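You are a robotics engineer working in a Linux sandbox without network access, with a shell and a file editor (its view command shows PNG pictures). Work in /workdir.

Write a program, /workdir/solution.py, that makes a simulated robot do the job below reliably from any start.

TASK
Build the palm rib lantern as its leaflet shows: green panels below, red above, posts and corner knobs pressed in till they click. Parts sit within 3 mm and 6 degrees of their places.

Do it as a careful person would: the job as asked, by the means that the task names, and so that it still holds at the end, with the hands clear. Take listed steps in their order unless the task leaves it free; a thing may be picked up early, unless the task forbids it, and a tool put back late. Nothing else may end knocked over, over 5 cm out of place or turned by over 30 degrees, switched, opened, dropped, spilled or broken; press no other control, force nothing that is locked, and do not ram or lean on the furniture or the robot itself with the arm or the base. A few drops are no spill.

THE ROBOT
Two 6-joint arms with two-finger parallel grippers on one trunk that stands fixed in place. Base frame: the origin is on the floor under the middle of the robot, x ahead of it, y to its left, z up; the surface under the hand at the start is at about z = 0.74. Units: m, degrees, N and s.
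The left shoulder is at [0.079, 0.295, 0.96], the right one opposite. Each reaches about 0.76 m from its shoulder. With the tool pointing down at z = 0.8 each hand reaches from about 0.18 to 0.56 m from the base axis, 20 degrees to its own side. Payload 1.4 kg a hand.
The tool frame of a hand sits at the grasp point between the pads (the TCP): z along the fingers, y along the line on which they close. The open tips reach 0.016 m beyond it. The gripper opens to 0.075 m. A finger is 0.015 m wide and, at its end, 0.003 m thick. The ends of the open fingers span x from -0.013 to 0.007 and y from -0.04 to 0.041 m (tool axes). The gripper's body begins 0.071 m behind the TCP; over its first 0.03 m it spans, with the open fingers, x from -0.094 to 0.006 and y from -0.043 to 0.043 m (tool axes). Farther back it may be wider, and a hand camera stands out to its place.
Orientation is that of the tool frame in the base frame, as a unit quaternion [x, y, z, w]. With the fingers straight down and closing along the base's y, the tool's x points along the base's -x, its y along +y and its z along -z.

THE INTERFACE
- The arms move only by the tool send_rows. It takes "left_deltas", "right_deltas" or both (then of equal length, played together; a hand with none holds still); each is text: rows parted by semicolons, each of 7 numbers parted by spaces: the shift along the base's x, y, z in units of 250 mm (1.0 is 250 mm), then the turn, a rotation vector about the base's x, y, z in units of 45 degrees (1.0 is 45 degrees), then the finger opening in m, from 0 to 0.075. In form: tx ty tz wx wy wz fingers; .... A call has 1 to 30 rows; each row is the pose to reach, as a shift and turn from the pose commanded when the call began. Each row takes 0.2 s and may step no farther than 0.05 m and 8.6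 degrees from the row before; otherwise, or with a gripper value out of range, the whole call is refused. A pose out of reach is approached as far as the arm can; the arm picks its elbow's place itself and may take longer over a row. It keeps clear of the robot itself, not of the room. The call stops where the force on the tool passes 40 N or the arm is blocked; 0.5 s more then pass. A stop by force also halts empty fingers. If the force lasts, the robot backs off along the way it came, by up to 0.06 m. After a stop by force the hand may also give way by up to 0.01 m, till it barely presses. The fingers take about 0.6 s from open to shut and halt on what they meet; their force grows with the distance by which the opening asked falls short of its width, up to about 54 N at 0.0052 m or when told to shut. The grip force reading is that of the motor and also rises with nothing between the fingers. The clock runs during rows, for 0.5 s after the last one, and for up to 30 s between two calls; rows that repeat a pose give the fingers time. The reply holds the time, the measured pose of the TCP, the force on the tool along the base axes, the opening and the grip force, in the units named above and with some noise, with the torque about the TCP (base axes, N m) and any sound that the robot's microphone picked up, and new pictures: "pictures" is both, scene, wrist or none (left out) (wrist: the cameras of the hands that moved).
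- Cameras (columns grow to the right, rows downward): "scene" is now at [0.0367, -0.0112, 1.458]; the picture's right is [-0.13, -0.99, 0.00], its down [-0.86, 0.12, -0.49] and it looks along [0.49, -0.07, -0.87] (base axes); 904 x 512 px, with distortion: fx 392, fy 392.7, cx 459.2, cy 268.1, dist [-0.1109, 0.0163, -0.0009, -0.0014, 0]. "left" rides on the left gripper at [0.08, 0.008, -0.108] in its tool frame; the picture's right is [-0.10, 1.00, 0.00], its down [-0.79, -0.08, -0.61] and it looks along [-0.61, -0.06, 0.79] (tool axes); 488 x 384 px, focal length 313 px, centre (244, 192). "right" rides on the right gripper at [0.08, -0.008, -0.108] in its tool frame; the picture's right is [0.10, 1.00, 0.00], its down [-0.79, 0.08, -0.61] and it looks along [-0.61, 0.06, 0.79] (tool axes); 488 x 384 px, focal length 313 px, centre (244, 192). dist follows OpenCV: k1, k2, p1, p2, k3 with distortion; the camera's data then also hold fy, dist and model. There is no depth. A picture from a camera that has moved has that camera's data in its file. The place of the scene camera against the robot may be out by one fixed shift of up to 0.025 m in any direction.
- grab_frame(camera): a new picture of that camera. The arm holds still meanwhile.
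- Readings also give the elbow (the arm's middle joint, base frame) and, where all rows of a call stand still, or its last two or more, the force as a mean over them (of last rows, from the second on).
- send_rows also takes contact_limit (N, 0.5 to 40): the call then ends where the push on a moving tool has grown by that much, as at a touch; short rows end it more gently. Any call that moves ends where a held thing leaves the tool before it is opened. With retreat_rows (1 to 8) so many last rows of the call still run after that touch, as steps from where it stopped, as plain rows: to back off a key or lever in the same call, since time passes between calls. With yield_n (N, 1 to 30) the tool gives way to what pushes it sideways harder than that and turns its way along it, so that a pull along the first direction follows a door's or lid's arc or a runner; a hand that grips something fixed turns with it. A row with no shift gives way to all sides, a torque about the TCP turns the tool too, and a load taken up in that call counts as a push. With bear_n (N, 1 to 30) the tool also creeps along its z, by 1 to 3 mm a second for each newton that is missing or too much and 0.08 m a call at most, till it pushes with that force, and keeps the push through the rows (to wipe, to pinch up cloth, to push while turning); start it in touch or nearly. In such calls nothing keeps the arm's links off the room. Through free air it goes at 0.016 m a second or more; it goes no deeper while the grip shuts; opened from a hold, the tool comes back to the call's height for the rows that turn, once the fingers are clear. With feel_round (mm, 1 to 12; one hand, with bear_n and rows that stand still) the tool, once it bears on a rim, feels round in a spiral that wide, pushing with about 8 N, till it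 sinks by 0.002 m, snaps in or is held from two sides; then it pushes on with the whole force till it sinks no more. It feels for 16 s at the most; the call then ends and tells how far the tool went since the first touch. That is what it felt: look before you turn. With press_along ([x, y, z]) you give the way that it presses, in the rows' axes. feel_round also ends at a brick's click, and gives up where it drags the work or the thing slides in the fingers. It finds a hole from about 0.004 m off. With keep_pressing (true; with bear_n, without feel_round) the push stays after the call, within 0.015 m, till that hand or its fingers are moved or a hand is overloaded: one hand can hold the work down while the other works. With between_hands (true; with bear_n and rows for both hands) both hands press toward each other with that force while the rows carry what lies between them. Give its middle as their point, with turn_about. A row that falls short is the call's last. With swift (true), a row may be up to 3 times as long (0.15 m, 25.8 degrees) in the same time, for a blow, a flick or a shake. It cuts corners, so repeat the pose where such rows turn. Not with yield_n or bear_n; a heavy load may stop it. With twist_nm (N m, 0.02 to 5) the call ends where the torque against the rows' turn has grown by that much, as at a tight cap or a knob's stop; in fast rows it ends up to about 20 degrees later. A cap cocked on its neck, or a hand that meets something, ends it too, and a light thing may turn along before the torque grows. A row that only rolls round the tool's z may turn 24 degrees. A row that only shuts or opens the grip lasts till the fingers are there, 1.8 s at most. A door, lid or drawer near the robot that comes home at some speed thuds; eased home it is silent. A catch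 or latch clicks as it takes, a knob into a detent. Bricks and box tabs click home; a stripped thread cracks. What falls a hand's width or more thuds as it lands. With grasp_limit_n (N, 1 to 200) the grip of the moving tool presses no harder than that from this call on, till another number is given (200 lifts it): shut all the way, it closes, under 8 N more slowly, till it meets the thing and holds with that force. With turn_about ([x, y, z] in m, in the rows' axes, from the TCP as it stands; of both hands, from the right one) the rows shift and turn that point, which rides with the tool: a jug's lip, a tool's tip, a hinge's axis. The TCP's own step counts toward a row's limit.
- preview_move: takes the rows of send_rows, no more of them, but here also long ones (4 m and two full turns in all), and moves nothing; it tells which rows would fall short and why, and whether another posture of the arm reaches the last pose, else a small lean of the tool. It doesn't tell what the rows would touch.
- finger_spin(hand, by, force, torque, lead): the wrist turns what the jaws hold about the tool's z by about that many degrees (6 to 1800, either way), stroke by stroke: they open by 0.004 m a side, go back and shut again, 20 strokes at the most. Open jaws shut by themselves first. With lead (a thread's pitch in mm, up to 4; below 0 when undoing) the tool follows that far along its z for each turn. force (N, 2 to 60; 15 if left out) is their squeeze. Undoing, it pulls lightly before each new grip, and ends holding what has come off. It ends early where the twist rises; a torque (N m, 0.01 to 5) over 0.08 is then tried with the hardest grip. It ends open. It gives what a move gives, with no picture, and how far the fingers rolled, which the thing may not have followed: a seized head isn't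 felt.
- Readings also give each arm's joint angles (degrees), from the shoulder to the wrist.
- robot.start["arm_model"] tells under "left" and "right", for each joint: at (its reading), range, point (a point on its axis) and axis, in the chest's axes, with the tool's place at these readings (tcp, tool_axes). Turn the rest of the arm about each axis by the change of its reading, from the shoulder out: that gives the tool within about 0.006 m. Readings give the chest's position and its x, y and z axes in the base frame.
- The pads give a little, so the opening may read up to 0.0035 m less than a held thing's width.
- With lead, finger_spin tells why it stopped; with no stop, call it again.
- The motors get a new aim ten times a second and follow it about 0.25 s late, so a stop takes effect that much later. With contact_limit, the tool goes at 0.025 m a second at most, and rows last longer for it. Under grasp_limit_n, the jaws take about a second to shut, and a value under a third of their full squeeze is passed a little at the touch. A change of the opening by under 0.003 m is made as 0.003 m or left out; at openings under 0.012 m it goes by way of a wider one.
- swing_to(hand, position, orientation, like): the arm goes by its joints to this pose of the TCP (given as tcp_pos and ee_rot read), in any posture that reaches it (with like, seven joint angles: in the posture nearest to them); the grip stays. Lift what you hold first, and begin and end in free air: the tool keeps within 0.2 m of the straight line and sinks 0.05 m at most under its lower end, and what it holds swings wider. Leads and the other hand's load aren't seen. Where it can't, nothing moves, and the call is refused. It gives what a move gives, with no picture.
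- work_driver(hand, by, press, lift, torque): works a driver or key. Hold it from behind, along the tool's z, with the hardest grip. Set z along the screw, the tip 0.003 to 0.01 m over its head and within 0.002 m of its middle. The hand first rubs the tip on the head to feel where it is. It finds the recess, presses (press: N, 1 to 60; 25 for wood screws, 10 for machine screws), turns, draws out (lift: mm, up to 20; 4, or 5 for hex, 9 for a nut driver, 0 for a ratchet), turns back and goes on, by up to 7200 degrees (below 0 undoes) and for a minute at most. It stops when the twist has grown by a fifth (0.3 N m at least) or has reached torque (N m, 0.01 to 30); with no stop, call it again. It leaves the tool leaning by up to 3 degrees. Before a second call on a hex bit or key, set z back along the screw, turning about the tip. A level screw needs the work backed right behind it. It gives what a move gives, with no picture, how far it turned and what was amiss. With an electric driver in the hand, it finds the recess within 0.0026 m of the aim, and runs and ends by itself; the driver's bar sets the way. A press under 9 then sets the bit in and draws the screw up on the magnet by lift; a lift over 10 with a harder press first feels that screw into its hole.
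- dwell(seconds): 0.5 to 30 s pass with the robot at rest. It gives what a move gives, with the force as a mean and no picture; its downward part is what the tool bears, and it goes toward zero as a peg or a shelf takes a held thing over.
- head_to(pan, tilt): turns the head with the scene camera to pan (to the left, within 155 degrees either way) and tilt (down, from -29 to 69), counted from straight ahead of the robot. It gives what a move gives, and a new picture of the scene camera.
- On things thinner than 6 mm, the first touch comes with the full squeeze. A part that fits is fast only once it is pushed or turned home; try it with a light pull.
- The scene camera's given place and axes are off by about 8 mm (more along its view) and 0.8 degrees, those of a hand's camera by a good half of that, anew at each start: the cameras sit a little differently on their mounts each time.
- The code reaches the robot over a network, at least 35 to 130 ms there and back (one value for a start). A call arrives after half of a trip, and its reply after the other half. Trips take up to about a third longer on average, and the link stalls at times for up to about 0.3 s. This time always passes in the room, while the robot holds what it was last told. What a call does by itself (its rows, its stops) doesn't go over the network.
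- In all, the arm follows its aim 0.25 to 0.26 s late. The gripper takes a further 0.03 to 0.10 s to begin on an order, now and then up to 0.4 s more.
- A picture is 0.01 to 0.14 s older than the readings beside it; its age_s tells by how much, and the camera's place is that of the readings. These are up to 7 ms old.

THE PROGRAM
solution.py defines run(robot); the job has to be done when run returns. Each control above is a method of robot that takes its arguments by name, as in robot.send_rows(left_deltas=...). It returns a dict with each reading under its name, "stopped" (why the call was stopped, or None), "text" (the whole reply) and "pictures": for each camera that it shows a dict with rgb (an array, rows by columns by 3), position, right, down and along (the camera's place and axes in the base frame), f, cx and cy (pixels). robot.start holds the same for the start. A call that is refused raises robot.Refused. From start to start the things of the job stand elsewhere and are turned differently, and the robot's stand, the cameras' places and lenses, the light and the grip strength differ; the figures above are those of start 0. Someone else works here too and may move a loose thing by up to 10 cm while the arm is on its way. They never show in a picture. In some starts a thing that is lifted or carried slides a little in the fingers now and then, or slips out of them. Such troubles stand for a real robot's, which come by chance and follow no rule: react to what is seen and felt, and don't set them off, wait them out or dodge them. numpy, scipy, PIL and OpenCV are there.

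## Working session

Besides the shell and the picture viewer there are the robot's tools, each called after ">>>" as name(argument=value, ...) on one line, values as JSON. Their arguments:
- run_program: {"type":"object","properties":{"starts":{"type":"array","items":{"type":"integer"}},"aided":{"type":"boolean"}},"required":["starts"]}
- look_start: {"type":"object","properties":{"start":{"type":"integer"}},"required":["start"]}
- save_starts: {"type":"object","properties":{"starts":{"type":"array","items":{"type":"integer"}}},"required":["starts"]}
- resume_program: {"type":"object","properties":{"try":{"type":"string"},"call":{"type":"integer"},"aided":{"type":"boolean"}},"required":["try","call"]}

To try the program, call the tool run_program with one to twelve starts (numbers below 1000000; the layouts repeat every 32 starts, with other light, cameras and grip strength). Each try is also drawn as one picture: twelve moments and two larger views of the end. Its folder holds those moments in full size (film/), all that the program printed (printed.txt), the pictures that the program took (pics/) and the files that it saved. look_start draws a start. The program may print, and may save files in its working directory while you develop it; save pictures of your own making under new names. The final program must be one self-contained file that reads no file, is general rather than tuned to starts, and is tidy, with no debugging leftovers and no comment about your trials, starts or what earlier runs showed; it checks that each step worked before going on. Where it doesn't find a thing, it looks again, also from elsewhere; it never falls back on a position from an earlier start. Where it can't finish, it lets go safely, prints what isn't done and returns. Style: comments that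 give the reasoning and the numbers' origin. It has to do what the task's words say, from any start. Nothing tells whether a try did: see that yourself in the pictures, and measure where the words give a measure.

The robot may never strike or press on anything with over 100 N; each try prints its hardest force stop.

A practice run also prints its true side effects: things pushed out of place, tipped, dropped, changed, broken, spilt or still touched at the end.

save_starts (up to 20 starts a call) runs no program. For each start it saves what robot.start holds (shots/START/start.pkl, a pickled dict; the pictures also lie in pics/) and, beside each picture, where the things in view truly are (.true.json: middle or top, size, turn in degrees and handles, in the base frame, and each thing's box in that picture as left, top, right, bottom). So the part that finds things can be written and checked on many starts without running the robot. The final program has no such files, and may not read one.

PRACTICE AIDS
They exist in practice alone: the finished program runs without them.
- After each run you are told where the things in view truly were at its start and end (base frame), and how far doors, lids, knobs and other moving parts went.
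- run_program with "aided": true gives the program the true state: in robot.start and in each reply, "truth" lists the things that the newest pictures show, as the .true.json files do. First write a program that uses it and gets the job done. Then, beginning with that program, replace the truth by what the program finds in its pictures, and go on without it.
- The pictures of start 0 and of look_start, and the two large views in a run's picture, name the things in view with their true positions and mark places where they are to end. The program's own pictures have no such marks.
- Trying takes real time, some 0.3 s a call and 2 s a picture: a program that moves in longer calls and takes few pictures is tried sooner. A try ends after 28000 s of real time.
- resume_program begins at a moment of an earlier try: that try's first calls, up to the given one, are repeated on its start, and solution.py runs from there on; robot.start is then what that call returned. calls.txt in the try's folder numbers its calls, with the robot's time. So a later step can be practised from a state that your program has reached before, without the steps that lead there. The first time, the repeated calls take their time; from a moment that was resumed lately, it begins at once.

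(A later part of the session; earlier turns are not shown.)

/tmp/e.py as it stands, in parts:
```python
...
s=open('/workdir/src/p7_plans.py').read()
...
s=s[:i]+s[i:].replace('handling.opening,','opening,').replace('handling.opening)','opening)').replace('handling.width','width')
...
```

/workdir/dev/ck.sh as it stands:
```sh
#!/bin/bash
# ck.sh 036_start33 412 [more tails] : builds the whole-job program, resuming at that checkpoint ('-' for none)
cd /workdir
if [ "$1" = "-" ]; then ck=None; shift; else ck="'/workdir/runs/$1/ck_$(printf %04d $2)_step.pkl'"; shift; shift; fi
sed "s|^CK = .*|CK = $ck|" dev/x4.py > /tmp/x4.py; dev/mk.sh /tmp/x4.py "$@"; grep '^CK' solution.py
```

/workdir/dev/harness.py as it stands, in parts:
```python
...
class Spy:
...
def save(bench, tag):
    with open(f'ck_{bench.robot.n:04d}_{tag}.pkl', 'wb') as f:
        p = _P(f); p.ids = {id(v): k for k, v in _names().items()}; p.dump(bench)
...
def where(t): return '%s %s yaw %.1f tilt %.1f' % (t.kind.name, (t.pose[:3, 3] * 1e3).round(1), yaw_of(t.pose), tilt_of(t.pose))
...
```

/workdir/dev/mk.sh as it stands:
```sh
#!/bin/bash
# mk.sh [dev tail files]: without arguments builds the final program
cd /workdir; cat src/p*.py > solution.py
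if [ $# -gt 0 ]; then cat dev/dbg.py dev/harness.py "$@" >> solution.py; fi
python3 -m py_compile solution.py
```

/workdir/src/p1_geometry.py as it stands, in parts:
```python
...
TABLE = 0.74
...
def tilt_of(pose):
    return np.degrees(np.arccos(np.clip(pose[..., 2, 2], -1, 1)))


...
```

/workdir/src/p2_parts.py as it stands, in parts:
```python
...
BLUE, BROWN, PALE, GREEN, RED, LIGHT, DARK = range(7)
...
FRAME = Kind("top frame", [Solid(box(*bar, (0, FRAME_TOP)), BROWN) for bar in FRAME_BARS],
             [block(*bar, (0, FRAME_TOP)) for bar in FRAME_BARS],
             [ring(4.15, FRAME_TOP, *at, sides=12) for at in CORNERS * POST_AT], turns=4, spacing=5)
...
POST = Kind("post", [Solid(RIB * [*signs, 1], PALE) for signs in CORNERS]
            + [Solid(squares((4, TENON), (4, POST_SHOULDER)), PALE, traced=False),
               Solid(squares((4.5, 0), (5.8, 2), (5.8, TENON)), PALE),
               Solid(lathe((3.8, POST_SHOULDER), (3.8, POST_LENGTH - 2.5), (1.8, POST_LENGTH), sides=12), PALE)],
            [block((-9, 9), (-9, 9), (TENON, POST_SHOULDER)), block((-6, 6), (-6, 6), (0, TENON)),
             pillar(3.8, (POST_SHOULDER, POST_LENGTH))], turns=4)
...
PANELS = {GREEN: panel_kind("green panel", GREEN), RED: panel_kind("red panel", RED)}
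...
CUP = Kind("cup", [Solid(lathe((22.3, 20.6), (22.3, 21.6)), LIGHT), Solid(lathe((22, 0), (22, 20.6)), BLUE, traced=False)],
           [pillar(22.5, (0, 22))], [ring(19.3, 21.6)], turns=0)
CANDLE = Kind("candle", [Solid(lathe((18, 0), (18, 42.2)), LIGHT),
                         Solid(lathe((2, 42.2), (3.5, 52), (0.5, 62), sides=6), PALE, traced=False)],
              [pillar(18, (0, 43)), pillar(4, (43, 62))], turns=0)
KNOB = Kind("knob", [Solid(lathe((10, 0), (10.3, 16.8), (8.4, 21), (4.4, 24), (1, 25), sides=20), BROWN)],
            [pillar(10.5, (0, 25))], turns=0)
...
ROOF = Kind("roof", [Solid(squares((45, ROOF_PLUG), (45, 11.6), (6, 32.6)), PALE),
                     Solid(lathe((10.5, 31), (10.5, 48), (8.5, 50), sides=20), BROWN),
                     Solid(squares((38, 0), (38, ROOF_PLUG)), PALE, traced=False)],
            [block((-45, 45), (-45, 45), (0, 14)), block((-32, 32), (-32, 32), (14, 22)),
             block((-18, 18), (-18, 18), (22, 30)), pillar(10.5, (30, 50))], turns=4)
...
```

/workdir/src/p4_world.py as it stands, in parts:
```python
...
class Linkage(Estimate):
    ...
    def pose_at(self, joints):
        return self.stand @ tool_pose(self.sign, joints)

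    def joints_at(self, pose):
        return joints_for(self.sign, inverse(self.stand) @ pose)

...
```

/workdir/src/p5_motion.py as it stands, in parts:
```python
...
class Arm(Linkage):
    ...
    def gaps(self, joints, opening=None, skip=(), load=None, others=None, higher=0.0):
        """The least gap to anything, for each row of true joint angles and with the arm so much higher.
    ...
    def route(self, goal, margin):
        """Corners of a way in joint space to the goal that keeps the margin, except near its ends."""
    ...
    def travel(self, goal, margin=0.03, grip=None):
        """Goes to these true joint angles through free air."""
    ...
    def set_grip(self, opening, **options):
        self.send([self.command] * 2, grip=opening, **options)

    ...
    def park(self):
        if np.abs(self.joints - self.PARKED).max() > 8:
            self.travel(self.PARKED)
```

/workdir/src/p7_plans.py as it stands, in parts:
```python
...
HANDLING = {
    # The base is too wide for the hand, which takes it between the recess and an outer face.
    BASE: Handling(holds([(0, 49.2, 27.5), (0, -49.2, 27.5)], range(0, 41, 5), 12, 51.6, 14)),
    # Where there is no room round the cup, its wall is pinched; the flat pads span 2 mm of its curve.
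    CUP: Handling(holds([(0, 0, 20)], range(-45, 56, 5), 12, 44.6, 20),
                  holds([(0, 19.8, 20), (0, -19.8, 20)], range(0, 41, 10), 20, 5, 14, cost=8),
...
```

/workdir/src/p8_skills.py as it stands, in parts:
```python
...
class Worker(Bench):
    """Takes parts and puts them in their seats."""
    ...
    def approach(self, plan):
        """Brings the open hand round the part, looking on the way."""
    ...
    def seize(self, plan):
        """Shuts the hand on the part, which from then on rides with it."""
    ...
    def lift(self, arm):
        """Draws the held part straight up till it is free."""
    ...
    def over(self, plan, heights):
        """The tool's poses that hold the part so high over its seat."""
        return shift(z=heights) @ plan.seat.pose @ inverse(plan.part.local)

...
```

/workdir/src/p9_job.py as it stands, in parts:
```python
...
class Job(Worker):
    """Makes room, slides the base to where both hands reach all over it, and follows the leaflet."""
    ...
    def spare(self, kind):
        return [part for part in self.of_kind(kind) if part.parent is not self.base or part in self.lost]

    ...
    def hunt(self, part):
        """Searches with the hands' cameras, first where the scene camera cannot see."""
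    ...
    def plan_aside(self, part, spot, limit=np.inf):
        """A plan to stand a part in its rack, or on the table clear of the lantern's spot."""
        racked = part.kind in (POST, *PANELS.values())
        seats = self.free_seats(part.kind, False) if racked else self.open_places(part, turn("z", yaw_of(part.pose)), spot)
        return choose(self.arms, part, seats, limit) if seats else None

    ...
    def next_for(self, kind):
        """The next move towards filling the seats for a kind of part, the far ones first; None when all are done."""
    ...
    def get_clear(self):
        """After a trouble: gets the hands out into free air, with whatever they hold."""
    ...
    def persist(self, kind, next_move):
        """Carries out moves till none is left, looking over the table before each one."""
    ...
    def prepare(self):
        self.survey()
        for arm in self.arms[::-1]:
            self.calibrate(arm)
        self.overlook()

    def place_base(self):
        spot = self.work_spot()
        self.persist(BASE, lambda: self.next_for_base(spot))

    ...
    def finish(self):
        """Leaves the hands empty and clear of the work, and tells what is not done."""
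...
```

View /workdir/runs/037_start33/film.png

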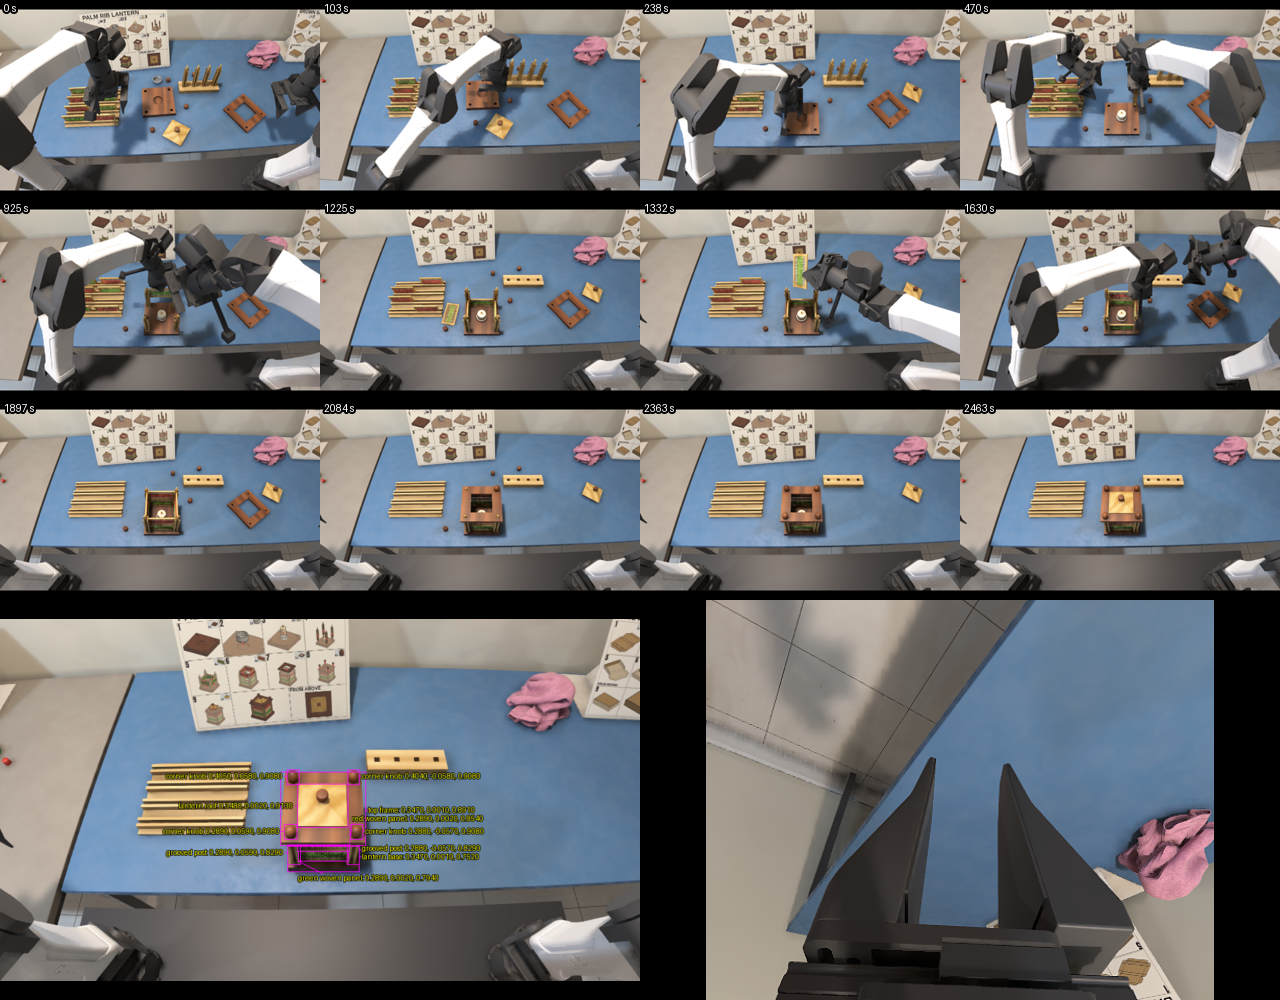

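```bash
cd /workdir; cat > dev/x6.py <<'E'

# ---- experiment: lets one part of each toppling kind fall on its way, skips one press, gives up with a part in the hand
S = int(os.getcwd().split('start')[-1]); RNG = np.random.default_rng(S)
TO_DROP = {CANDLE: 0, POST: int(RNG.integers(1, 4)), PANELS[GREEN]: 0, KNOB: int(RNG.integers(0, 2))}
_bring = Worker.bring
def _drop_bring(self, plan):
    kind, arm = plan.part.kind, plan.arm
    if kind in TO_DROP:
        TO_DROP[kind] -= 1
        if TO_DROP[kind] < 0:
            del TO_DROP[kind]
            goal = arm.joints_at(self.over(plan, plan.seat.entry + HANDLING[kind].hover))
            corners = np.array([arm.joints] + arm.route(goal, 0.03))
            for _ in range(30):
                u = RNG.uniform(0.15, 0.7) * (len(corners) - 1); j = corners[int(u)] + u % 1 * (corners[int(u) + 1] - corners[int(u)])
                at = arm.pose_at(j) @ plan.part.local; down = np.array([[*at[:2, 3], TABLE + .01]])
                if min(t.kind.gaps(t.pose, down)[0] for t in self.things if t is not plan.part and len(t.kind.blocks)) > .03: break
            arm.travel(j); print('DROP', where(plan.part))
            part, arm.held = arm.held, None
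            arm.set_grip(0.07); arm.set_grip(0); arm.held = part
            print('   truth', [(t['name'], t.get('centre'), t.get('size')) for t in self.robot.grab_frame(camera='scene').get('truth', []) if kind.name.split()[0] in t['name'] and 'rack' not in t['name']])
    return _bring(self, plan)
Worker.bring = _drop_bring
_press = Worker.press; SKIP = {POST: 1, KNOB: 1}
def _skip_press(self, plan, since):
    if SKIP[plan.part.kind]: SKIP[plan.part.kind] = 0; print('SKIPPED PRESS'); return False
    return _press(self, plan, since)
Worker.press = _skip_press
def run(robot):
    job = Job(Spy(robot)); job.prepare(); job.place_base()
    for kind, n in ((CUP, 1), (CANDLE, 1), (POST, 4), (PANELS[GREEN], 1), (FRAME, 1), (KNOB, 2)):
        total = sum(s.kind is kind and s.parent is job.base for s in job.seats); before = set(job.spare(kind))
        def nxt():
            if kind in (PANELS[GREEN], KNOB) and kind not in TO_DROP:
                down = [t for t in job.spare(kind) if t in job.lost or isinstance(t.parent, Arm) or tilt_of(t.pose) > 45 or t in job.fetched]
                if not down and not job.unclicked: return None
                hide = [t for t in job.spare(kind) if t not in down]; parts = job.parts; job.parts = [t for t in parts if t not in hide]
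                try:
                    for t in down:
                        if t in job.lost: job.hunt(t)
                    return job.next_for(kind)
                finally: job.parts = parts
            return job.next_for(kind)
        try: job.persist(kind, nxt); print('STEP OK', kind.name)
        except Trouble as e:
            print('STEP FAILED', kind.name, e); job.get_clear()
            for t in job.lost[:]: job.lost.remove(t); job.parts.remove(t)
            if any(a.held for a in job.arms): break
    else:
        plan = job.next_for(PANELS[RED] if S % 2 else ROOF) if not S % 2 else job.plan_aside(job.spare(PANELS[RED])[0], job.base.pose)
        plan.arm.other.park(); job.approach(plan); job.seize(plan); job.lift(plan.arm); print('GIVING UP with', plan.part.kind.name)
    save(job, 'end'); job.finish()
E
dev/ck.sh - dev/x6.py
```

```text
CK = None
```

>>> run_program(starts=[0,1,3,7,9,13,17,22], aided=true)

```text
start 0: the program ran to its end; ended at 1910 s after 676 calls; force stops 0; side effects: none; picture: runs/038_start0/film.png
truly, at the start (base frame, m): lantern base middle [0.534, 0.07, 0.752], turned 92.0 degrees; candle cup middle [0.294, 0.237, 0.751], turned 137.0 degrees; battery candle middle [0.288, 0.161, 0.771], turned -117.0 degrees; green woven panel middle [0.385, 0.419, 0.776], turned -90.0 degrees; green woven panel middle [0.435, 0.291, 0.776], turned -90.0 degrees; green woven panel middle [0.535, 0.419, 0.776], turned -90.0 degrees; green woven panel middle [0.485, 0.291, 0.776], turned -90.0 degrees; red woven panel middle [0.435, 0.419, 0.776], turned -90.0 degrees; red woven panel middle [0.385, 0.291, 0.776], turned -90.0 degrees; red woven panel middle [0.485, 0.419, 0.776], turned -90.0 degrees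; red woven panel middle [0.535, 0.291, 0.776], turned -90.0 degrees; top frame middle [0.416, -0.385, 0.745], turned -151.0 degrees; lantern roof middle [0.38, -0.051, 0.765], turned -97.0 degrees; grooved post middle [0.55, -0.085, 0.829], turned -90.0 degrees; corner knob middle [0.324, -0.148, 0.752], turned -127.0 degrees; grooved post middle [0.55, -0.135, 0.829], turned -90.0 degrees
truly, at the end (base frame, m): lantern base middle [0.351, 0.005, 0.752], turned 92.0 degrees; candle cup middle [0.351, 0.004, 0.767], turned 107.0 degrees; battery candle middle [0.35, 0.004, 0.791], turned -71.0 degrees; green woven panel middle [0.371, 0.212, 0.756], turned 159.0 degrees; green woven panel middle [0.435, 0.291, 0.776], turned -90.0 degrees; green woven panel middle [0.535, 0.419, 0.776], turned -90.0 degrees; green woven panel middle [0.485, 0.291, 0.776], turned -90.0 degrees; red woven panel middle [0.435, 0.419, 0.776], turned -90.0 degrees; red woven panel middle [0.385, 0.295, 0.776], turned -90.0 degrees; red woven panel middle [0.485, 0.419, 0.776], turned -90.0 degrees; red woven panel middle [0.535, 0.291, 0.776], turned -90.0 degrees; top frame middle [0.35, 0.006, 0.891], turned -88.0 degrees; lantern roof middle [0.45, -0.374, 0.765], turned 173.0 degrees; grooved post middle [0.411, -0.051, 0.829], turned -88.0 degrees; corner knob middle [0.411, -0.051, 0.908], turned -111.0 degrees; grooved post middle [0.407, 0.065, 0.829], turned 2.0 degrees

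start 1: the program ran to its end; ended at 2009 s after 700 calls; force stops 0; side effects: none; picture: runs/038_start1/film.png
truly, at the start (base frame, m): lantern base middle [0.471, -0.003, 0.752], turned 2.0 degrees; candle cup middle [0.6, -0.004, 0.751], turned -91.0 degrees; battery candle middle [0.6, 0.168, 0.771], turned -26.0 degrees; green woven panel middle [0.385, 0.369, 0.776], turned -90.0 degrees; green woven panel middle [0.435, 0.241, 0.776], turned -90.0 degrees; green woven panel middle [0.535, 0.369, 0.776], turned -90.0 degrees; green woven panel middle [0.485, 0.241, 0.776], turned -90.0 degrees; red woven panel middle [0.435, 0.369, 0.776], turned -90.0 degrees; red woven panel middle [0.385, 0.241, 0.776], turned -90.0 degrees; red woven panel middle [0.485, 0.369, 0.776], turned -90.0 degrees; red woven panel middle [0.535, 0.241, 0.776], turned -90.0 degrees; top frame middle [0.397, -0.415, 0.745], turned -146.0 degrees; lantern roof middle [0.312, -0.077, 0.765], turned -34.0 degrees; grooved post middle [0.55, -0.135, 0.829], turned -90.0 degrees; corner knob middle [0.328, 0.028, 0.752], turned -73.0 degrees; grooved post middle [0.55, -0.185, 0.829], turned -90.0 degrees
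truly, at the end (base frame, m): lantern base middle [0.348, -0.002, 0.752], turned 0.0 degrees; candle cup middle [0.348, -0.003, 0.767], turned -136.0 degrees; battery candle middle [0.347, -0.004, 0.791], turned -144.0 degrees; green woven panel middle [0.385, 0.369, 0.776], turned -90.0 degrees; green woven panel middle [0.442, 0.117, 0.743], turned -55.0 degrees; green woven panel middle [0.535, 0.369, 0.776], turned -90.0 degrees; green woven panel middle [0.485, 0.241, 0.776], turned -90.0 degrees; red woven panel middle [0.435, 0.369, 0.776], turned -90.0 degrees; red woven panel middle [0.384, 0.241, 0.776], turned -90.0 degrees; red woven panel middle [0.485, 0.369, 0.776], turned -90.0 degrees; red woven panel middle [0.535, 0.241, 0.776], turned -90.0 degrees; top frame middle [0.349, -0.001, 0.891], turned 0.0 degrees; lantern roof middle [0.489, -0.562, 0.765], turned -124.0 degrees; corner knob middle [0.301, 0.159, 0.752], turned -58.0 degrees; corner knob middle [0.406, 0.057, 0.908], turned 57.0 degrees; grooved post middle [0.291, -0.06, 0.829], turned 90.0 degrees

start 3: the program ran to its end; ended at 1845 s after 698 calls; force stops 0; side effects: none; picture: runs/038_start3/film.png
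truly, at the start (base frame, m): lantern base middle [0.491, 0.181, 0.752], turned -90.0 degrees; candle cup middle [0.641, 0.194, 0.751], turned -81.0 degrees; battery candle middle [0.368, 0.188, 0.771], turned 141.0 degrees; green woven panel middle [0.435, 0.469, 0.776], turned -90.0 degrees; green woven panel middle [0.485, 0.341, 0.776], turned -90.0 degrees; green woven panel middle [0.585, 0.469, 0.776], turned -90.0 degrees; green woven panel middle [0.535, 0.341, 0.776], turned -90.0 degrees; red woven panel middle [0.485, 0.469, 0.776], turned -90.0 degrees; red woven panel middle [0.435, 0.341, 0.776], turned -90.0 degrees; red woven panel middle [0.535, 0.469, 0.776], turned -90.0 degrees; red woven panel middle [0.585, 0.341, 0.776], turned -90.0 degrees; top frame middle [0.385, -0.206, 0.745], turned -77.0 degrees; lantern roof middle [0.371, -0.036, 0.765], turned -82.0 degrees; grooved post middle [0.6, -0.035, 0.829], turned -90.0 degrees; corner knob middle [0.549, -0.028, 0.752], turned 155.0 degrees; grooved post middle [0.6, -0.085, 0.829], turned -90.0 degrees
truly, at the end (base frame, m): lantern base middle [0.357, 0.007, 0.752], turned -90.0 degrees; battery candle middle [0.357, 0.005, 0.791], turned 9.0 degrees; green woven panel middle [0.416, 0.006, 0.794], turned -90.0 degrees; green woven panel middle [0.485, 0.341, 0.776], turned -90.0 degrees; green woven panel middle [0.585, 0.469, 0.776], turned -90.0 degrees; green woven panel middle [0.535, 0.341, 0.776], turned -90.0 degrees; red woven panel middle [0.485, 0.469, 0.776], turned -90.0 degrees; red woven panel middle [0.434, 0.467, 0.776], turned -90.0 degrees; red woven panel middle [0.535, 0.469, 0.776], turned -90.0 degrees; red woven panel middle [0.585, 0.341, 0.776], turned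 -90.0 degrees; top frame middle [0.357, 0.008, 0.891], turned 0.0 degrees; lantern roof middle [0.533, -0.326, 0.765], turned -82.0 degrees; grooved post middle [0.3, 0.066, 0.829], turned 90.0 degrees; corner knob middle [0.549, -0.028, 0.752], turned 155.0 degrees; grooved post middle [0.299, -0.05, 0.829], turned -1.0 degrees; corner knob middle [0.626, 0.037, 0.752], turned 146.0 degrees

start 7: the program crashed; ended at 3002 s after 945 calls; force stops 0; side effects: ln knob0 is still touched; picture: runs/038_start7/film.png
truly, at the start (base frame, m): lantern base middle [0.383, -0.038, 0.752], turned -92.0 degrees; candle cup middle [0.262, 0.158, 0.751], turned 30.0 degrees; battery candle middle [0.307, -0.155, 0.771], turned -33.0 degrees; green woven panel middle [0.335, 0.269, 0.776], turned -90.0 degrees; green woven panel middle [0.385, 0.141, 0.776], turned -90.0 degrees; green woven panel middle [0.485, 0.269, 0.776], turned -90.0 degrees; green woven panel middle [0.435, 0.141, 0.776], turned -90.0 degrees; red woven panel middle [0.385, 0.269, 0.776], turned -90.0 degrees; red woven panel middle [0.335, 0.141, 0.776], turned -90.0 degrees; red woven panel middle [0.435, 0.269, 0.776], turned -90.0 degrees; red woven panel middle [0.485, 0.141, 0.776], turned -90.0 degrees; top frame middle [0.36, -0.468, 0.745], turned -81.0 degrees; lantern roof middle [0.381, -0.288, 0.765], turned -22.0 degrees; grooved post middle [0.5, -0.235, 0.829], turned -90.0 degrees; corner knob middle [0.528, 0.098, 0.752], turned -138.0 degrees; grooved post middle [0.5, -0.285, 0.829], turned -90.0 degrees
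truly, at the end (base frame, m): lantern base middle [0.357, -0.02, 0.752], turned -87.0 degrees; candle cup middle [0.356, -0.019, 0.767], turned 32.0 degrees; battery candle middle [0.503, -0.117, 0.758], turned -49.0 degrees; green woven panel middle [0.335, 0.269, 0.776], turned -90.0 degrees; green woven panel middle [0.385, 0.141, 0.776], turned -90.0 degrees; green woven panel middle [0.483, 0.27, 0.776], turned -90.0 degrees; green woven panel middle [0.548, 0.177, 0.743], turned 91.0 degrees; red woven panel middle [0.385, 0.269, 0.776], turned -90.0 degrees; red woven panel middle [0.335, 0.141, 0.776], turned -90.0 degrees; red woven panel middle [0.435, 0.269, 0.776], turned -90.0 degrees; red woven panel middle [0.483, 0.14, 0.776], turned -90.0 degrees; top frame middle [0.357, -0.019, 0.891], turned 3.0 degrees; lantern roof middle [0.381, -0.288, 0.765], turned -22.0 degrees; grooved post middle [0.417, -0.075, 0.829], turned -87.0 degrees; corner knob middle [0.411, 0.035, 0.933], turned 170.0 degrees; grooved post middle [0.412, 0.041, 0.829], turned -87.0 degrees
Traceback (most recent call last):
  File "solution.py", line 2414, in persist
    self.carry_out(plan)
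    ~~~~~~~~~~~~~~^^^^^^
  File "solution.py", line 2604, in _spy_carry
    _carry(self, plan)
    ~~~~~~^^^^^^^^^^^^
  File "solution.py", line 2143, in carry_out
    self.put(plan)
    ~~~~~~~~^^^^^^
  File "solution.py", line 2111, in put
    self.insert(plan, cameras)
    ~~~~~~~~~~~^^^^^^^^^^^^^^^
  File "solution.py", line 2045, in insert
    raise Trouble(f"the {plan.part.kind.name} does not go into its seat")
<run_path>.Trouble: the knob does not go into its seat

The above exception was the direct cause of the following exception:

Traceback (most recent call last):
  File "solution.py", line 2667, in run
    try: job.persist(kind, nxt); print('STEP OK', kind.name)
         ~~~~~~~~~~~^^^^^^^^^^^
  File "solution.py", line 2421, in persist
    raise Trouble(f"no headway with the {kind.name}") from trouble
<run_path>.Trouble: no headway with the knob

During handling of the above exception, another exception occurred:

Traceback (most recent call last):
  File "solution.py", line 2669, in run
    print('STEP FAILED', kind.name, e); job.get_clear()
                                        ~~~~~~~~~~~~~^^
  File "solution.py", line 2391, in get_clear
    self.lift(arm)
    ~~~~~~~~~^^^^^
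  File "solution.py", line 1927, in lift
    raise Trouble(f"the {arm.held.kind.name} is too far out to be lifted")
<run_path>.Trouble: the knob is too far out to be lifted

start 9: the program ran to its end; ended at 5683 s after 1687 calls; force stops 1, the hardest at 42 N; side effects: none; picture: runs/038_start9/film.png
truly, at the start (base frame, m): lantern base middle [0.521, 0.059, 0.752], turned 29.0 degrees; candle cup middle [0.323, 0.332, 0.751], turned 117.0 degrees; battery candle middle [0.326, 0.206, 0.771], turned 137.0 degrees; green woven panel middle [0.385, 0.369, 0.776], turned -90.0 degrees; green woven panel middle [0.435, 0.241, 0.776], turned -90.0 degrees; green woven panel middle [0.535, 0.369, 0.776], turned -90.0 degrees; green woven panel middle [0.485, 0.241, 0.776], turned -90.0 degrees; red woven panel middle [0.435, 0.369, 0.776], turned -90.0 degrees; red woven panel middle [0.385, 0.241, 0.776], turned -90.0 degrees; red woven panel middle [0.485, 0.369, 0.776], turned -90.0 degrees; red woven panel middle [0.535, 0.241, 0.776], turned -90.0 degrees; top frame middle [0.439, -0.288, 0.745], turned -82.0 degrees; lantern roof middle [0.33, -0.043, 0.765], turned 64.0 degrees; grooved post middle [0.55, -0.135, 0.829], turned -90.0 degrees; corner knob middle [0.357, 0.124, 0.752], turned -119.0 degrees; grooved post middle [0.55, -0.185, 0.829], turned -90.0 degrees
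truly, at the end (base frame, m): lantern base middle [0.346, 0.02, 0.752], turned 0.0 degrees; candle cup middle [0.345, 0.021, 0.767], turned 72.0 degrees; battery candle middle [0.278, 0.411, 0.758], turned 169.0 degrees; green woven panel middle [0.385, 0.369, 0.776], turned -90.0 degrees; green woven panel middle [0.445, 0.128, 0.761], turned -90.0 degrees; green woven panel middle [0.535, 0.369, 0.776], turned -90.0 degrees; green woven panel middle [0.485, 0.241, 0.776], turned -90.0 degrees; red woven panel middle [0.435, 0.369, 0.776], turned -90.0 degrees; red woven panel middle [0.385, 0.241, 0.776], turned -90.0 degrees; red woven panel middle [0.485, 0.369, 0.776], turned -90.0 degrees; red woven panel middle [0.535, 0.241, 0.776], turned -90.0 degrees; top frame middle [0.346, 0.019, 0.891], turned 0.0 degrees; lantern roof middle [0.376, -0.459, 0.765], turned -26.0 degrees; grooved post middle [0.404, -0.038, 0.829], turned -90.0 degrees; corner knob middle [0.404, 0.078, 0.908], turned -134.0 degrees; corner knob middle [0.298, -0.242, 0.75], turned -47.0 degrees

start 13: the program ran to its end; ended at 2847 s after 953 calls; force stops 0; side effects: none; picture: runs/038_start13/film.png
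truly, at the start (base frame, m): lantern base middle [0.481, 0.12, 0.752], turned -11.0 degrees; candle cup middle [0.242, 0.144, 0.751], turned -157.0 degrees; battery candle middle [0.268, 0.295, 0.771], turned -3.0 degrees; green woven panel middle [0.335, 0.419, 0.776], turned -90.0 degrees; green woven panel middle [0.385, 0.291, 0.776], turned -90.0 degrees; green woven panel middle [0.485, 0.419, 0.776], turned -90.0 degrees; green woven panel middle [0.435, 0.291, 0.776], turned -90.0 degrees; red woven panel middle [0.385, 0.419, 0.776], turned -90.0 degrees; red woven panel middle [0.335, 0.291, 0.776], turned -90.0 degrees; red woven panel middle [0.435, 0.419, 0.776], turned -90.0 degrees; red woven panel middle [0.485, 0.291, 0.776], turned -90.0 degrees; top frame middle [0.372, -0.225, 0.745], turned -10.0 degrees; lantern roof middle [0.277, -0.063, 0.765], turned 179.0 degrees; grooved post middle [0.5, -0.085, 0.829], turned -90.0 degrees; corner knob middle [0.381, -0.021, 0.752], turned 23.0 degrees; grooved post middle [0.5, -0.135, 0.829], turned -90.0 degrees
truly, at the end (base frame, m): lantern base middle [0.354, 0.003, 0.752], turned -1.0 degrees; battery candle middle [0.198, 0.3, 0.758], turned 88.0 degrees; green woven panel middle [0.335, 0.419, 0.776], turned -90.0 degrees; green woven panel middle [0.385, 0.291, 0.776], turned -90.0 degrees; green woven panel middle [0.365, 0.156, 0.743], turned 160.0 degrees; green woven panel middle [0.435, 0.291, 0.776], turned -90.0 degrees; red woven panel middle [0.385, 0.419, 0.776], turned -90.0 degrees; red woven panel middle [0.335, 0.291, 0.776], turned -90.0 degrees; red woven panel middle [0.435, 0.419, 0.776], turned -90.0 degrees; red woven panel middle [0.485, 0.291, 0.776], turned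 -90.0 degrees; top frame middle [0.355, 0.003, 0.891], turned -1.0 degrees; lantern roof middle [0.455, -0.4, 0.765], turned 89.0 degrees; corner knob middle [0.412, -0.055, 0.908], turned 8.0 degrees; grooved post middle [0.413, 0.061, 0.829], turned -1.0 degrees; corner knob middle [0.487, 0.06, 0.75], turned 107.0 degrees; grooved post middle [0.296, -0.054, 0.829], turned -1.0 degrees

start 17: the program ran to its end; ended at 1249 s after 425 calls; force stops 0; side effects: ln candle on the floor; picture: runs/038_start17/film.png
truly, at the start (base frame, m): lantern base middle [0.459, 0.114, 0.752], turned -92.0 degrees; candle cup middle [0.58, 0.075, 0.751], turned 88.0 degrees; battery candle middle [0.278, 0.392, 0.771], turned -43.0 degrees; green woven panel middle [0.385, 0.419, 0.776], turned -90.0 degrees; green woven panel middle [0.435, 0.291, 0.776], turned -90.0 degrees; green woven panel middle [0.535, 0.419, 0.776], turned -90.0 degrees; green woven panel middle [0.485, 0.291, 0.776], turned -90.0 degrees; red woven panel middle [0.435, 0.419, 0.776], turned -90.0 degrees; red woven panel middle [0.385, 0.291, 0.776], turned -90.0 degrees; red woven panel middle [0.485, 0.419, 0.776], turned -90.0 degrees; red woven panel middle [0.535, 0.291, 0.776], turned -90.0 degrees; top frame middle [0.342, -0.271, 0.745], turned -19.0 degrees; lantern roof middle [0.36, -0.084, 0.765], turned -85.0 degrees; grooved post middle [0.55, -0.085, 0.829], turned -90.0 degrees; corner knob middle [0.472, -0.281, 0.752], turned 172.0 degrees; grooved post middle [0.55, -0.135, 0.829], turned -90.0 degrees
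truly, at the end (base frame, m): lantern base middle [0.343, 0.004, 0.752], turned -89.0 degrees; candle cup middle [0.342, 0.004, 0.767], turned 74.0 degrees; battery candle middle [-0.185, 0.288, 0.018], turned 130.0 degrees; green woven panel middle [0.384, 0.419, 0.776], turned -90.0 degrees; green woven panel middle [0.435, 0.291, 0.776], turned -90.0 degrees; green woven panel middle [0.535, 0.419, 0.776], turned -90.0 degrees; green woven panel middle [0.485, 0.291, 0.776], turned -90.0 degrees; red woven panel middle [0.435, 0.419, 0.776], turned -90.0 degrees; red woven panel middle [0.385, 0.291, 0.776], turned -90.0 degrees; red woven panel middle [0.485, 0.419, 0.776], turned -90.0 degrees; red woven panel middle [0.535, 0.291, 0.776], turned -90.0 degrees; top frame middle [0.342, -0.271, 0.745], turned -19.0 degrees; lantern roof middle [0.535, -0.36, 0.765], turned -85.0 degrees; grooved post middle [0.484, 0.035, 0.749], turned -153.0 degrees; corner knob middle [0.472, -0.281, 0.752], turned 172.0 degrees; grooved post middle [0.402, -0.053, 0.829], turned -89.0 degrees

start 22: the program ran to its end; ended at 2093 s after 765 calls; force stops 0; side effects: ln candle on the floor; picture: runs/038_start22/film.png
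truly, at the start (base frame, m): lantern base middle [0.501, 0.0, 0.752], turned 94.0 degrees; candle cup middle [0.238, 0.27, 0.751], turned 20.0 degrees; battery candle middle [0.23, 0.179, 0.771], turned 153.0 degrees; green woven panel middle [0.335, 0.319, 0.776], turned -90.0 degrees; green woven panel middle [0.385, 0.191, 0.776], turned -90.0 degrees; green woven panel middle [0.485, 0.319, 0.776], turned -90.0 degrees; green woven panel middle [0.435, 0.191, 0.776], turned -90.0 degrees; red woven panel middle [0.385, 0.319, 0.776], turned -90.0 degrees; red woven panel middle [0.335, 0.191, 0.776], turned -90.0 degrees; red woven panel middle [0.435, 0.319, 0.776], turned -90.0 degrees; red woven panel middle [0.485, 0.191, 0.776], turned -90.0 degrees; top frame middle [0.386, -0.301, 0.745], turned 174.0 degrees; lantern roof middle [0.28, 0.068, 0.765], turned 180.0 degrees; grooved post middle [0.5, -0.185, 0.829], turned -90.0 degrees; corner knob middle [0.358, 0.083, 0.752], turned -100.0 degrees; grooved post middle [0.5, -0.235, 0.829], turned -90.0 degrees
truly, at the end (base frame, m): lantern base middle [0.347, -0.001, 0.752], turned 91.0 degrees; candle cup middle [0.348, -0.001, 0.767], turned 35.0 degrees; green woven panel middle [0.335, 0.319, 0.776], turned -90.0 degrees; green woven panel middle [0.458, 0.173, 0.782], turned -90.0 degrees; green woven panel middle [0.485, 0.319, 0.776], turned -90.0 degrees; green woven panel middle [0.433, 0.192, 0.776], turned -90.0 degrees; red woven panel middle [0.385, 0.319, 0.776], turned -90.0 degrees; red woven panel middle [0.335, 0.191, 0.776], turned -90.0 degrees; red woven panel middle [0.435, 0.319, 0.776], turned -90.0 degrees; red woven panel middle [0.487, 0.191, 0.776], turned -90.0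 degrees; top frame middle [0.398, -0.343, 0.758], turned 173.0 degrees; lantern roof middle [0.519, -0.523, 0.765], turned 91.0 degrees; grooved post middle [0.406, -0.058, 0.829], turned -89.0 degrees; corner knob middle [0.317, 0.454, 0.752], turned -39.0 degrees; grooved post middle [0.404, 0.058, 0.829], turned 1.0 degrees; corner knob middle [0.384, -0.244, 0.752], turned 22.0 degrees
```

```bash
cd /workdir; for s in 0 1 3 7; do echo "=== $s"; grep -E "^==|Trouble|stopped|hangs|DROP|truth|STEP|SKIP|GIVING|Not done|built" runs/038_start$s/dev.txt | sed -E 's/ t=[0-9]+ real=[0-9]+ wait=[0-9]+ cpu=[0-9]+//; s/Trouble: //' | grep -v "truth" | cut -c1-130 | uniq -c | sed -E 's/^ +1 //' | head -62; done
```

```text
=== 0
== #41 roof right cost 0.2 pitch 10 drop 0 from 374,-53 to 500,-540
== #61 base left cost 0.3 pitch 15 drop 0 from 530,64 to 340,0
the base is not where it was.
== #71 base left cost 0.2 pitch 10 drop 0 from 434,88 to 340,0
== #88 cup left cost 0.1 pitch 10 drop 0 from 292,235 to 345,3
STEP OK cup
== #119 candle left cost 0.0 pitch 10 drop 0 from 285,158 to 345,3
DROP candle [284.3 159.5 778.3] yaw -0.2 tilt 0.8
the fingers stand 0 mm apart, so do not hold the candle.
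== #139 candle left cost 7.6 pitch 90 drop 0 from 270,167 to 300,159
== #158 candle left cost 7.2 pitch 42 drop 0 from 299,161 to 345,2
STEP OK candle
== #192 post right cost 0.6 pitch 20 drop 0 from 542,-91 to 404,-53
SKIPPED PRESS
== #226 post right cost 0.2 pitch 10 drop 0 from 404,-54 to 404,-54
== #244 post right cost 0.6 pitch 20 drop 0 from 541,-141 to 402,61
== #282 post right cost 0.3 pitch 15 drop 0 from 540,-191 to 288,-56
== #318 post right cost 0.2 pitch 15 drop 0 from 540,-241 to 286,59
DROP post [ 424.5 -135.3  981.1] yaw 30.4 tilt 14.9
the fingers stand 0 mm apart, so do not hold the post.
== #338 post right cost 0.4 pitch 80 drop 0 from 368,-155 to 368,-155
== #362 post left cost 0.2 pitch 15 drop 0 from 529,-60 to 286,59
STEP OK post
== #391 green panel left cost 1.9 pitch 25 drop 8 from 386,415 to 403,3
DROP green panel [444.4 155.3 937.2] yaw -26.4 tilt 9.4
the fingers stand 0 mm apart, so do not hold the green panel.
the green panel is not where it was.
no green panel can be reached.
      2 the green panel is not where it was.
no green panel can be reached.
STEP FAILED green panel no headway with the green panel
== #507 top frame right cost 0.9 pitch 5 drop 0 from 403,-389 to 345,2
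STEP OK top frame
== #541 knob right cost 0.1 pitch 15 drop 0 from 315,-151 to 404,-54
SKIPPED PRESS
== #574 knob right cost 0.2 pitch 15 drop 0 from 404,-54 to 404,-54
== #589 knob left cost 0.2 pitch 15 drop 0 from 251,-148 to 402,61
DROP knob [ 277.6 -125.2  892.8] yaw 8.6 tilt 6.6
the fingers stand 0 mm apart, so do not hold the knob.
== #610 knob right cost 14.9 pitch 42 drop 6 from 401,-375 to 320,-319
the fingers stand 26 mm apart, so do not hold the knob.
== #625 knob right cost 7.6 pitch 42 drop 6 from 414,-358 to 402,61
STEP OK knob
GIVING UP with roof
== #667 roof right cost 0.0 pitch 15 drop 0 from 498,-537 to 440,-379
Not done: 4 x green panel not put in; 4 x red panel not put in; 2 x knob not put in; 1 x roof not put in.
=== 1
== #41 roof right cost 0.1 pitch 15 drop 0 from 313,-77 to 500,-560
== #61 knob left cost 0.0 pitch 10 drop 0 from 327,28 to 300,160
== #81 base left cost 0.3 pitch 10 drop 0 from 471,0 to 340,0
== #98 cup left cost 2.5 pitch 35 drop 3 from 600,1 to 348,0
the cup is not where it was.
== #108 cup left cost 3.7 pitch 40 drop 3 from 646,84 to 348,0
the cup is not where it was.
== #129 cup left cost 3.7 pitch 40 drop 3 from 647,84 to 348,0
STEP OK cup
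== #159 candle left cost 0.3 pitch 20 drop 0 from 597,173 to 347,0
DROP candle [557.1 112.8 807.7] yaw -9.4 tilt 0.8
the fingers stand 0 mm apart, so do not hold the candle.
== #180 candle left cost 7.1 pitch 75 drop 0 from 538,120 to 521,100
== #202 candle left cost 4.1 pitch 42 drop 0 from 517,99 to 348,0
STEP OK candle
== #243 post right cost 0.5 pitch 20 drop 0 from 552,-130 to 407,-56
SKIPPED PRESS
== #276 post right cost 0.3 pitch 15 drop 0 from 407,-56 to 407,-56
== #295 post right cost 0.7 pitch 20 drop 0 from 552,-179 to 404,59
== #330 post right cost 0.5 pitch 20 drop 0 from 553,-229 to 291,-59
DROP post [ 472.  -198.7  934. ] yaw 0.7 tilt 7.2
the fingers stand 0 mm apart, so do not hold the post.
== #348 post right cost 0.0 pitch 80 drop 0 from 439,-203 to 439,-203
== #371 post left cost 0.1 pitch 15 drop 0 from 489,-60 to 291,-59
== #397 post right cost 0.4 pitch 15 drop 0 from 554,-279 to 288,56
STEP OK post
== #431 green panel left cost 1.8 pitch 25 drop 8 from 431,244 to 405,1
DROP green panel [452.6  89.5 899.7] yaw 90.9 tilt 1.2
the fingers stand 0 mm apart, so do not hold the green panel.
== #449 green panel left cost 1.4 pitch 90 drop 0 from 401,119 to 401,119
      5 the green panel is not where it was.
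STEP FAILED green panel no headway with the green panel
== #511 top frame right cost 1.5 pitch 5 drop 0 from 403,-413 to 347,0
STEP OK top frame
== #547 knob right cost 0.2 pitch 15 drop 0 from 441,-131 to 407,-56
SKIPPED PRESS
== #576 knob right cost 0.3 pitch 20 drop 0 from 407,-56 to 407,-56
== #591 knob right cost 4.2 pitch 40 drop 6 from 603,-54 to 404,58
DROP knob [541.2 -36.4 900.8] yaw 0.4 tilt 1.2
the fingers stand 0 mm apart, so do not hold the knob.
== #614 knob right cost 12.1 pitch 75 drop 0 from 540,-64 to 432,-139
== #635 knob left cost 6.5 pitch 42 drop 6 from 432,-139 to 404,59
STEP OK knob
GIVING UP with red panel
== #679 red panel left cost 0.7 pitch 20 drop 0 from 379,243 to 380,243
Not done: 4 x green panel not put in; 4 x red panel not put in; 2 x knob not put in; 1 x roof not put in.
=== 3
== #38 roof right cost 0.1 pitch 10 drop 0 from 369,-33 to 540,-319
== #58 knob left cost 0.0 pitch 10 drop 0 from 352,65 to 340,460
== #77 knob right cost 0.0 pitch 10 drop 0 from 328,111 to 380,-399
== #96 base left cost 0.2 pitch 10 drop 0 from 484,185 to 350,0
== #114 cup left cost 1.3 pitch 25 drop 3 from 634,201 to 354,9
STEP OK cup
== #146 candle left cost 0.0 pitch 10 drop 0 from 326,258 to 354,9
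DROP candle [374.9 127.9 801.2] yaw -16.3 tilt 0.1
the fingers stand 0 mm apart, so do not hold the candle.
the candle is not where it was.
== #178 candle left cost 7.0 pitch 90 drop 0 from 341,136 to 461,180
== #199 candle left cost 3.9 pitch 42 drop 0 from 460,180 to 354,9
STEP OK candle
== #239 post right cost 1.7 pitch 30 drop 0 from 599,-127 to 413,-47
SKIPPED PRESS
== #275 post right cost 0.3 pitch 15 drop 0 from 413,-47 to 413,-47
== #292 post right cost 1.3 pitch 25 drop 0 from 600,-177 to 411,68
== #327 post right cost 2.9 pitch 35 drop 0 from 599,-77 to 297,-49
== #365 post left cost 8.9 pitch 45 drop 0 from 598,-27 to 295,67
DROP post [528.8  20.9 924.5] yaw 0.8 tilt 0.1
the fingers stand 0 mm apart, so do not hold the post.
== #384 post left cost 0.3 pitch 80 drop 0 from 527,53 to 527,53
== #408 post right cost 0.1 pitch 15 drop 0 from 530,59 to 295,66
STEP OK post
== #433 green panel left cost 1.7 pitch 25 drop 8 from 423,472 to 412,9
DROP green panel [466.6 172.3 936.6] yaw -27.8 tilt 8.5
the fingers stand 0 mm apart, so do not hold the green panel.
== #452 green panel left cost 1.1 pitch 90 drop 0 from 418,200 to 418,200
== #476 green panel right cost 3.6 pitch 20 drop 8 from 400,29 to 412,9
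STEP OK green panel
== #502 top frame right cost 1.5 pitch 5 drop 0 from 386,-202 to 354,9
STEP OK top frame
== #536 knob right cost 0.1 pitch 15 drop 0 from 376,-399 to 413,-48
DROP knob [ 460.2 -146.4  906.7] yaw -42.1 tilt 0.5
the fingers stand 0 mm apart, so do not hold the knob.
== #556 knob right cost 5.9 pitch 42 drop 6 from 464,-138 to 380,-259
== #578 knob right cost 0.1 pitch 15 drop 0 from 379,-259 to 413,-48
the knob is not where it was.
== #600 knob right cost 0.1 pitch 15 drop 0 from 380,-258 to 413,-48
the knob is not where it was.
== #624 knob right cost 0.1 pitch 15 drop 0 from 379,-255 to 413,-48
the knob is not where it was.
== #636 knob right cost 0.1 pitch 15 drop 0 from 378,-256 to 413,-48
the knob is not where it was.
== #659 knob right cost 0.1 pitch 15 drop 0 from 376,-257 to 413,-48
the knob is not where it was.
STEP FAILED knob no headway with the knob
GIVING UP with red panel
== #678 red panel left cost 0.5 pitch 20 drop 0 from 424,344 to 423,471
Not done: 3 x green panel not put in; 4 x red panel not put in; 4 x knob not put in; 1 x roof not put in.
=== 7
== #38 base left cost 0.3 pitch 10 drop 0 from 375,-50 to 340,-30
== #55 cup left cost 0.1 pitch 10 drop 0 from 262,150 to 348,-32
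STEP OK cup
== #87 candle right cost 0.0 pitch 10 drop 0 from 294,-165 to 347,-32
DROP candle [ 290.3 -165.9  785.9] yaw 0.0 tilt 1.0
the fingers stand 0 mm apart, so do not hold the candle.
== #108 candle right cost 10.8 pitch 58 drop 0 from 219,-198 to 460,-159
the candle is not where it was.
== #134 candle right cost 0.0 pitch 10 drop 0 from 495,-123 to 347,-32
      2 the candle is not where it was.
      2 the candle is nowhere to be seen.
STEP FAILED candle no headway with the candle
== #239 post right cost 0.2 pitch 10 drop 0 from 481,-252 to 405,-88
SKIPPED PRESS
== #275 post right cost 0.2 pitch 10 drop 0 from 405,-88 to 405,-88
== #292 post right cost 0.2 pitch 15 drop 0 from 479,-302 to 404,27
== #328 post right cost 0.2 pitch 10 drop 0 from 476,-352 to 289,-89
== #363 post right cost 0.1 pitch 10 drop 0 from 474,-402 to 288,26
DROP post [ 439.3 -171.4  971.4] yaw 42.3 tilt 18.4
the fingers stand 0 mm apart, so do not hold the post.
== #384 post left cost 2.2 pitch 110 drop 0 from 316,-164 to 316,-164
== #411 post right cost 0.1 pitch 15 drop 0 from 368,62 to 289,26
STEP OK post
== #443 green panel right cost 2.6 pitch 30 drop 24 from 434,126 to 405,-31
DROP green panel [470.8 135.2 924.2] yaw 104.1 tilt 20.3
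the fingers stand 0 mm apart, so do not hold the green panel.
      5 no green panel can be reached.
STEP FAILED green panel no headway with the green panel
== #483 top frame right cost 0.6 pitch 0 drop 0 from 331,-478 to 347,-31
STEP OK top frame
== #520 knob right cost 0.1 pitch 15 drop 0 from 541,-79 to 405,-88
SKIPPED PRESS
== #554 knob right cost 0.1 pitch 15 drop 0 from 406,-88 to 406,-88
== #570 knob left cost 0.5 pitch 15 drop 0 from 526,79 to 405,27
DROP knob [483.9  54.3 879.9] yaw -16.8 tilt 1.1
the fingers stand 0 mm apart, so do not hold the knob.
== #591 knob left cost 11.8 pitch 52 drop 0 from 442,-145 to 540,-179
the knob is not where it was.
== #621 knob right cost 0.1 pitch 15 drop 0 from 548,-178 to 405,26
The knob hangs 16 mm over its seat.
      2 The knob hangs 17 mm over its seat.
row 1 steps farther than a row can; nothing moved.
== #705 knob right cost 1.1 pitch 11 drop 6 from 406,28 to 406,28
The knob hangs 17 mm over its seat.
The knob hangs 16 mm over its seat.
The knob hangs 17 mm over its seat.
The knob hangs 16 mm over its seat.
the knob does not go into its seat.
== #783 knob right cost 1.1 pitch 11 drop 6 from 407,27 to 406,29
      3 The knob hangs 16 mm over its seat.
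The knob hangs 17 mm over its seat.
the knob does not go into its seat.
== #864 knob right cost 2.4 pitch 12 drop 6 from 405,27 to 406,28
      4 The knob hangs 17 mm over its seat.
the knob does not go into its seat.
STEP FAILED knob no headway with the knob
```

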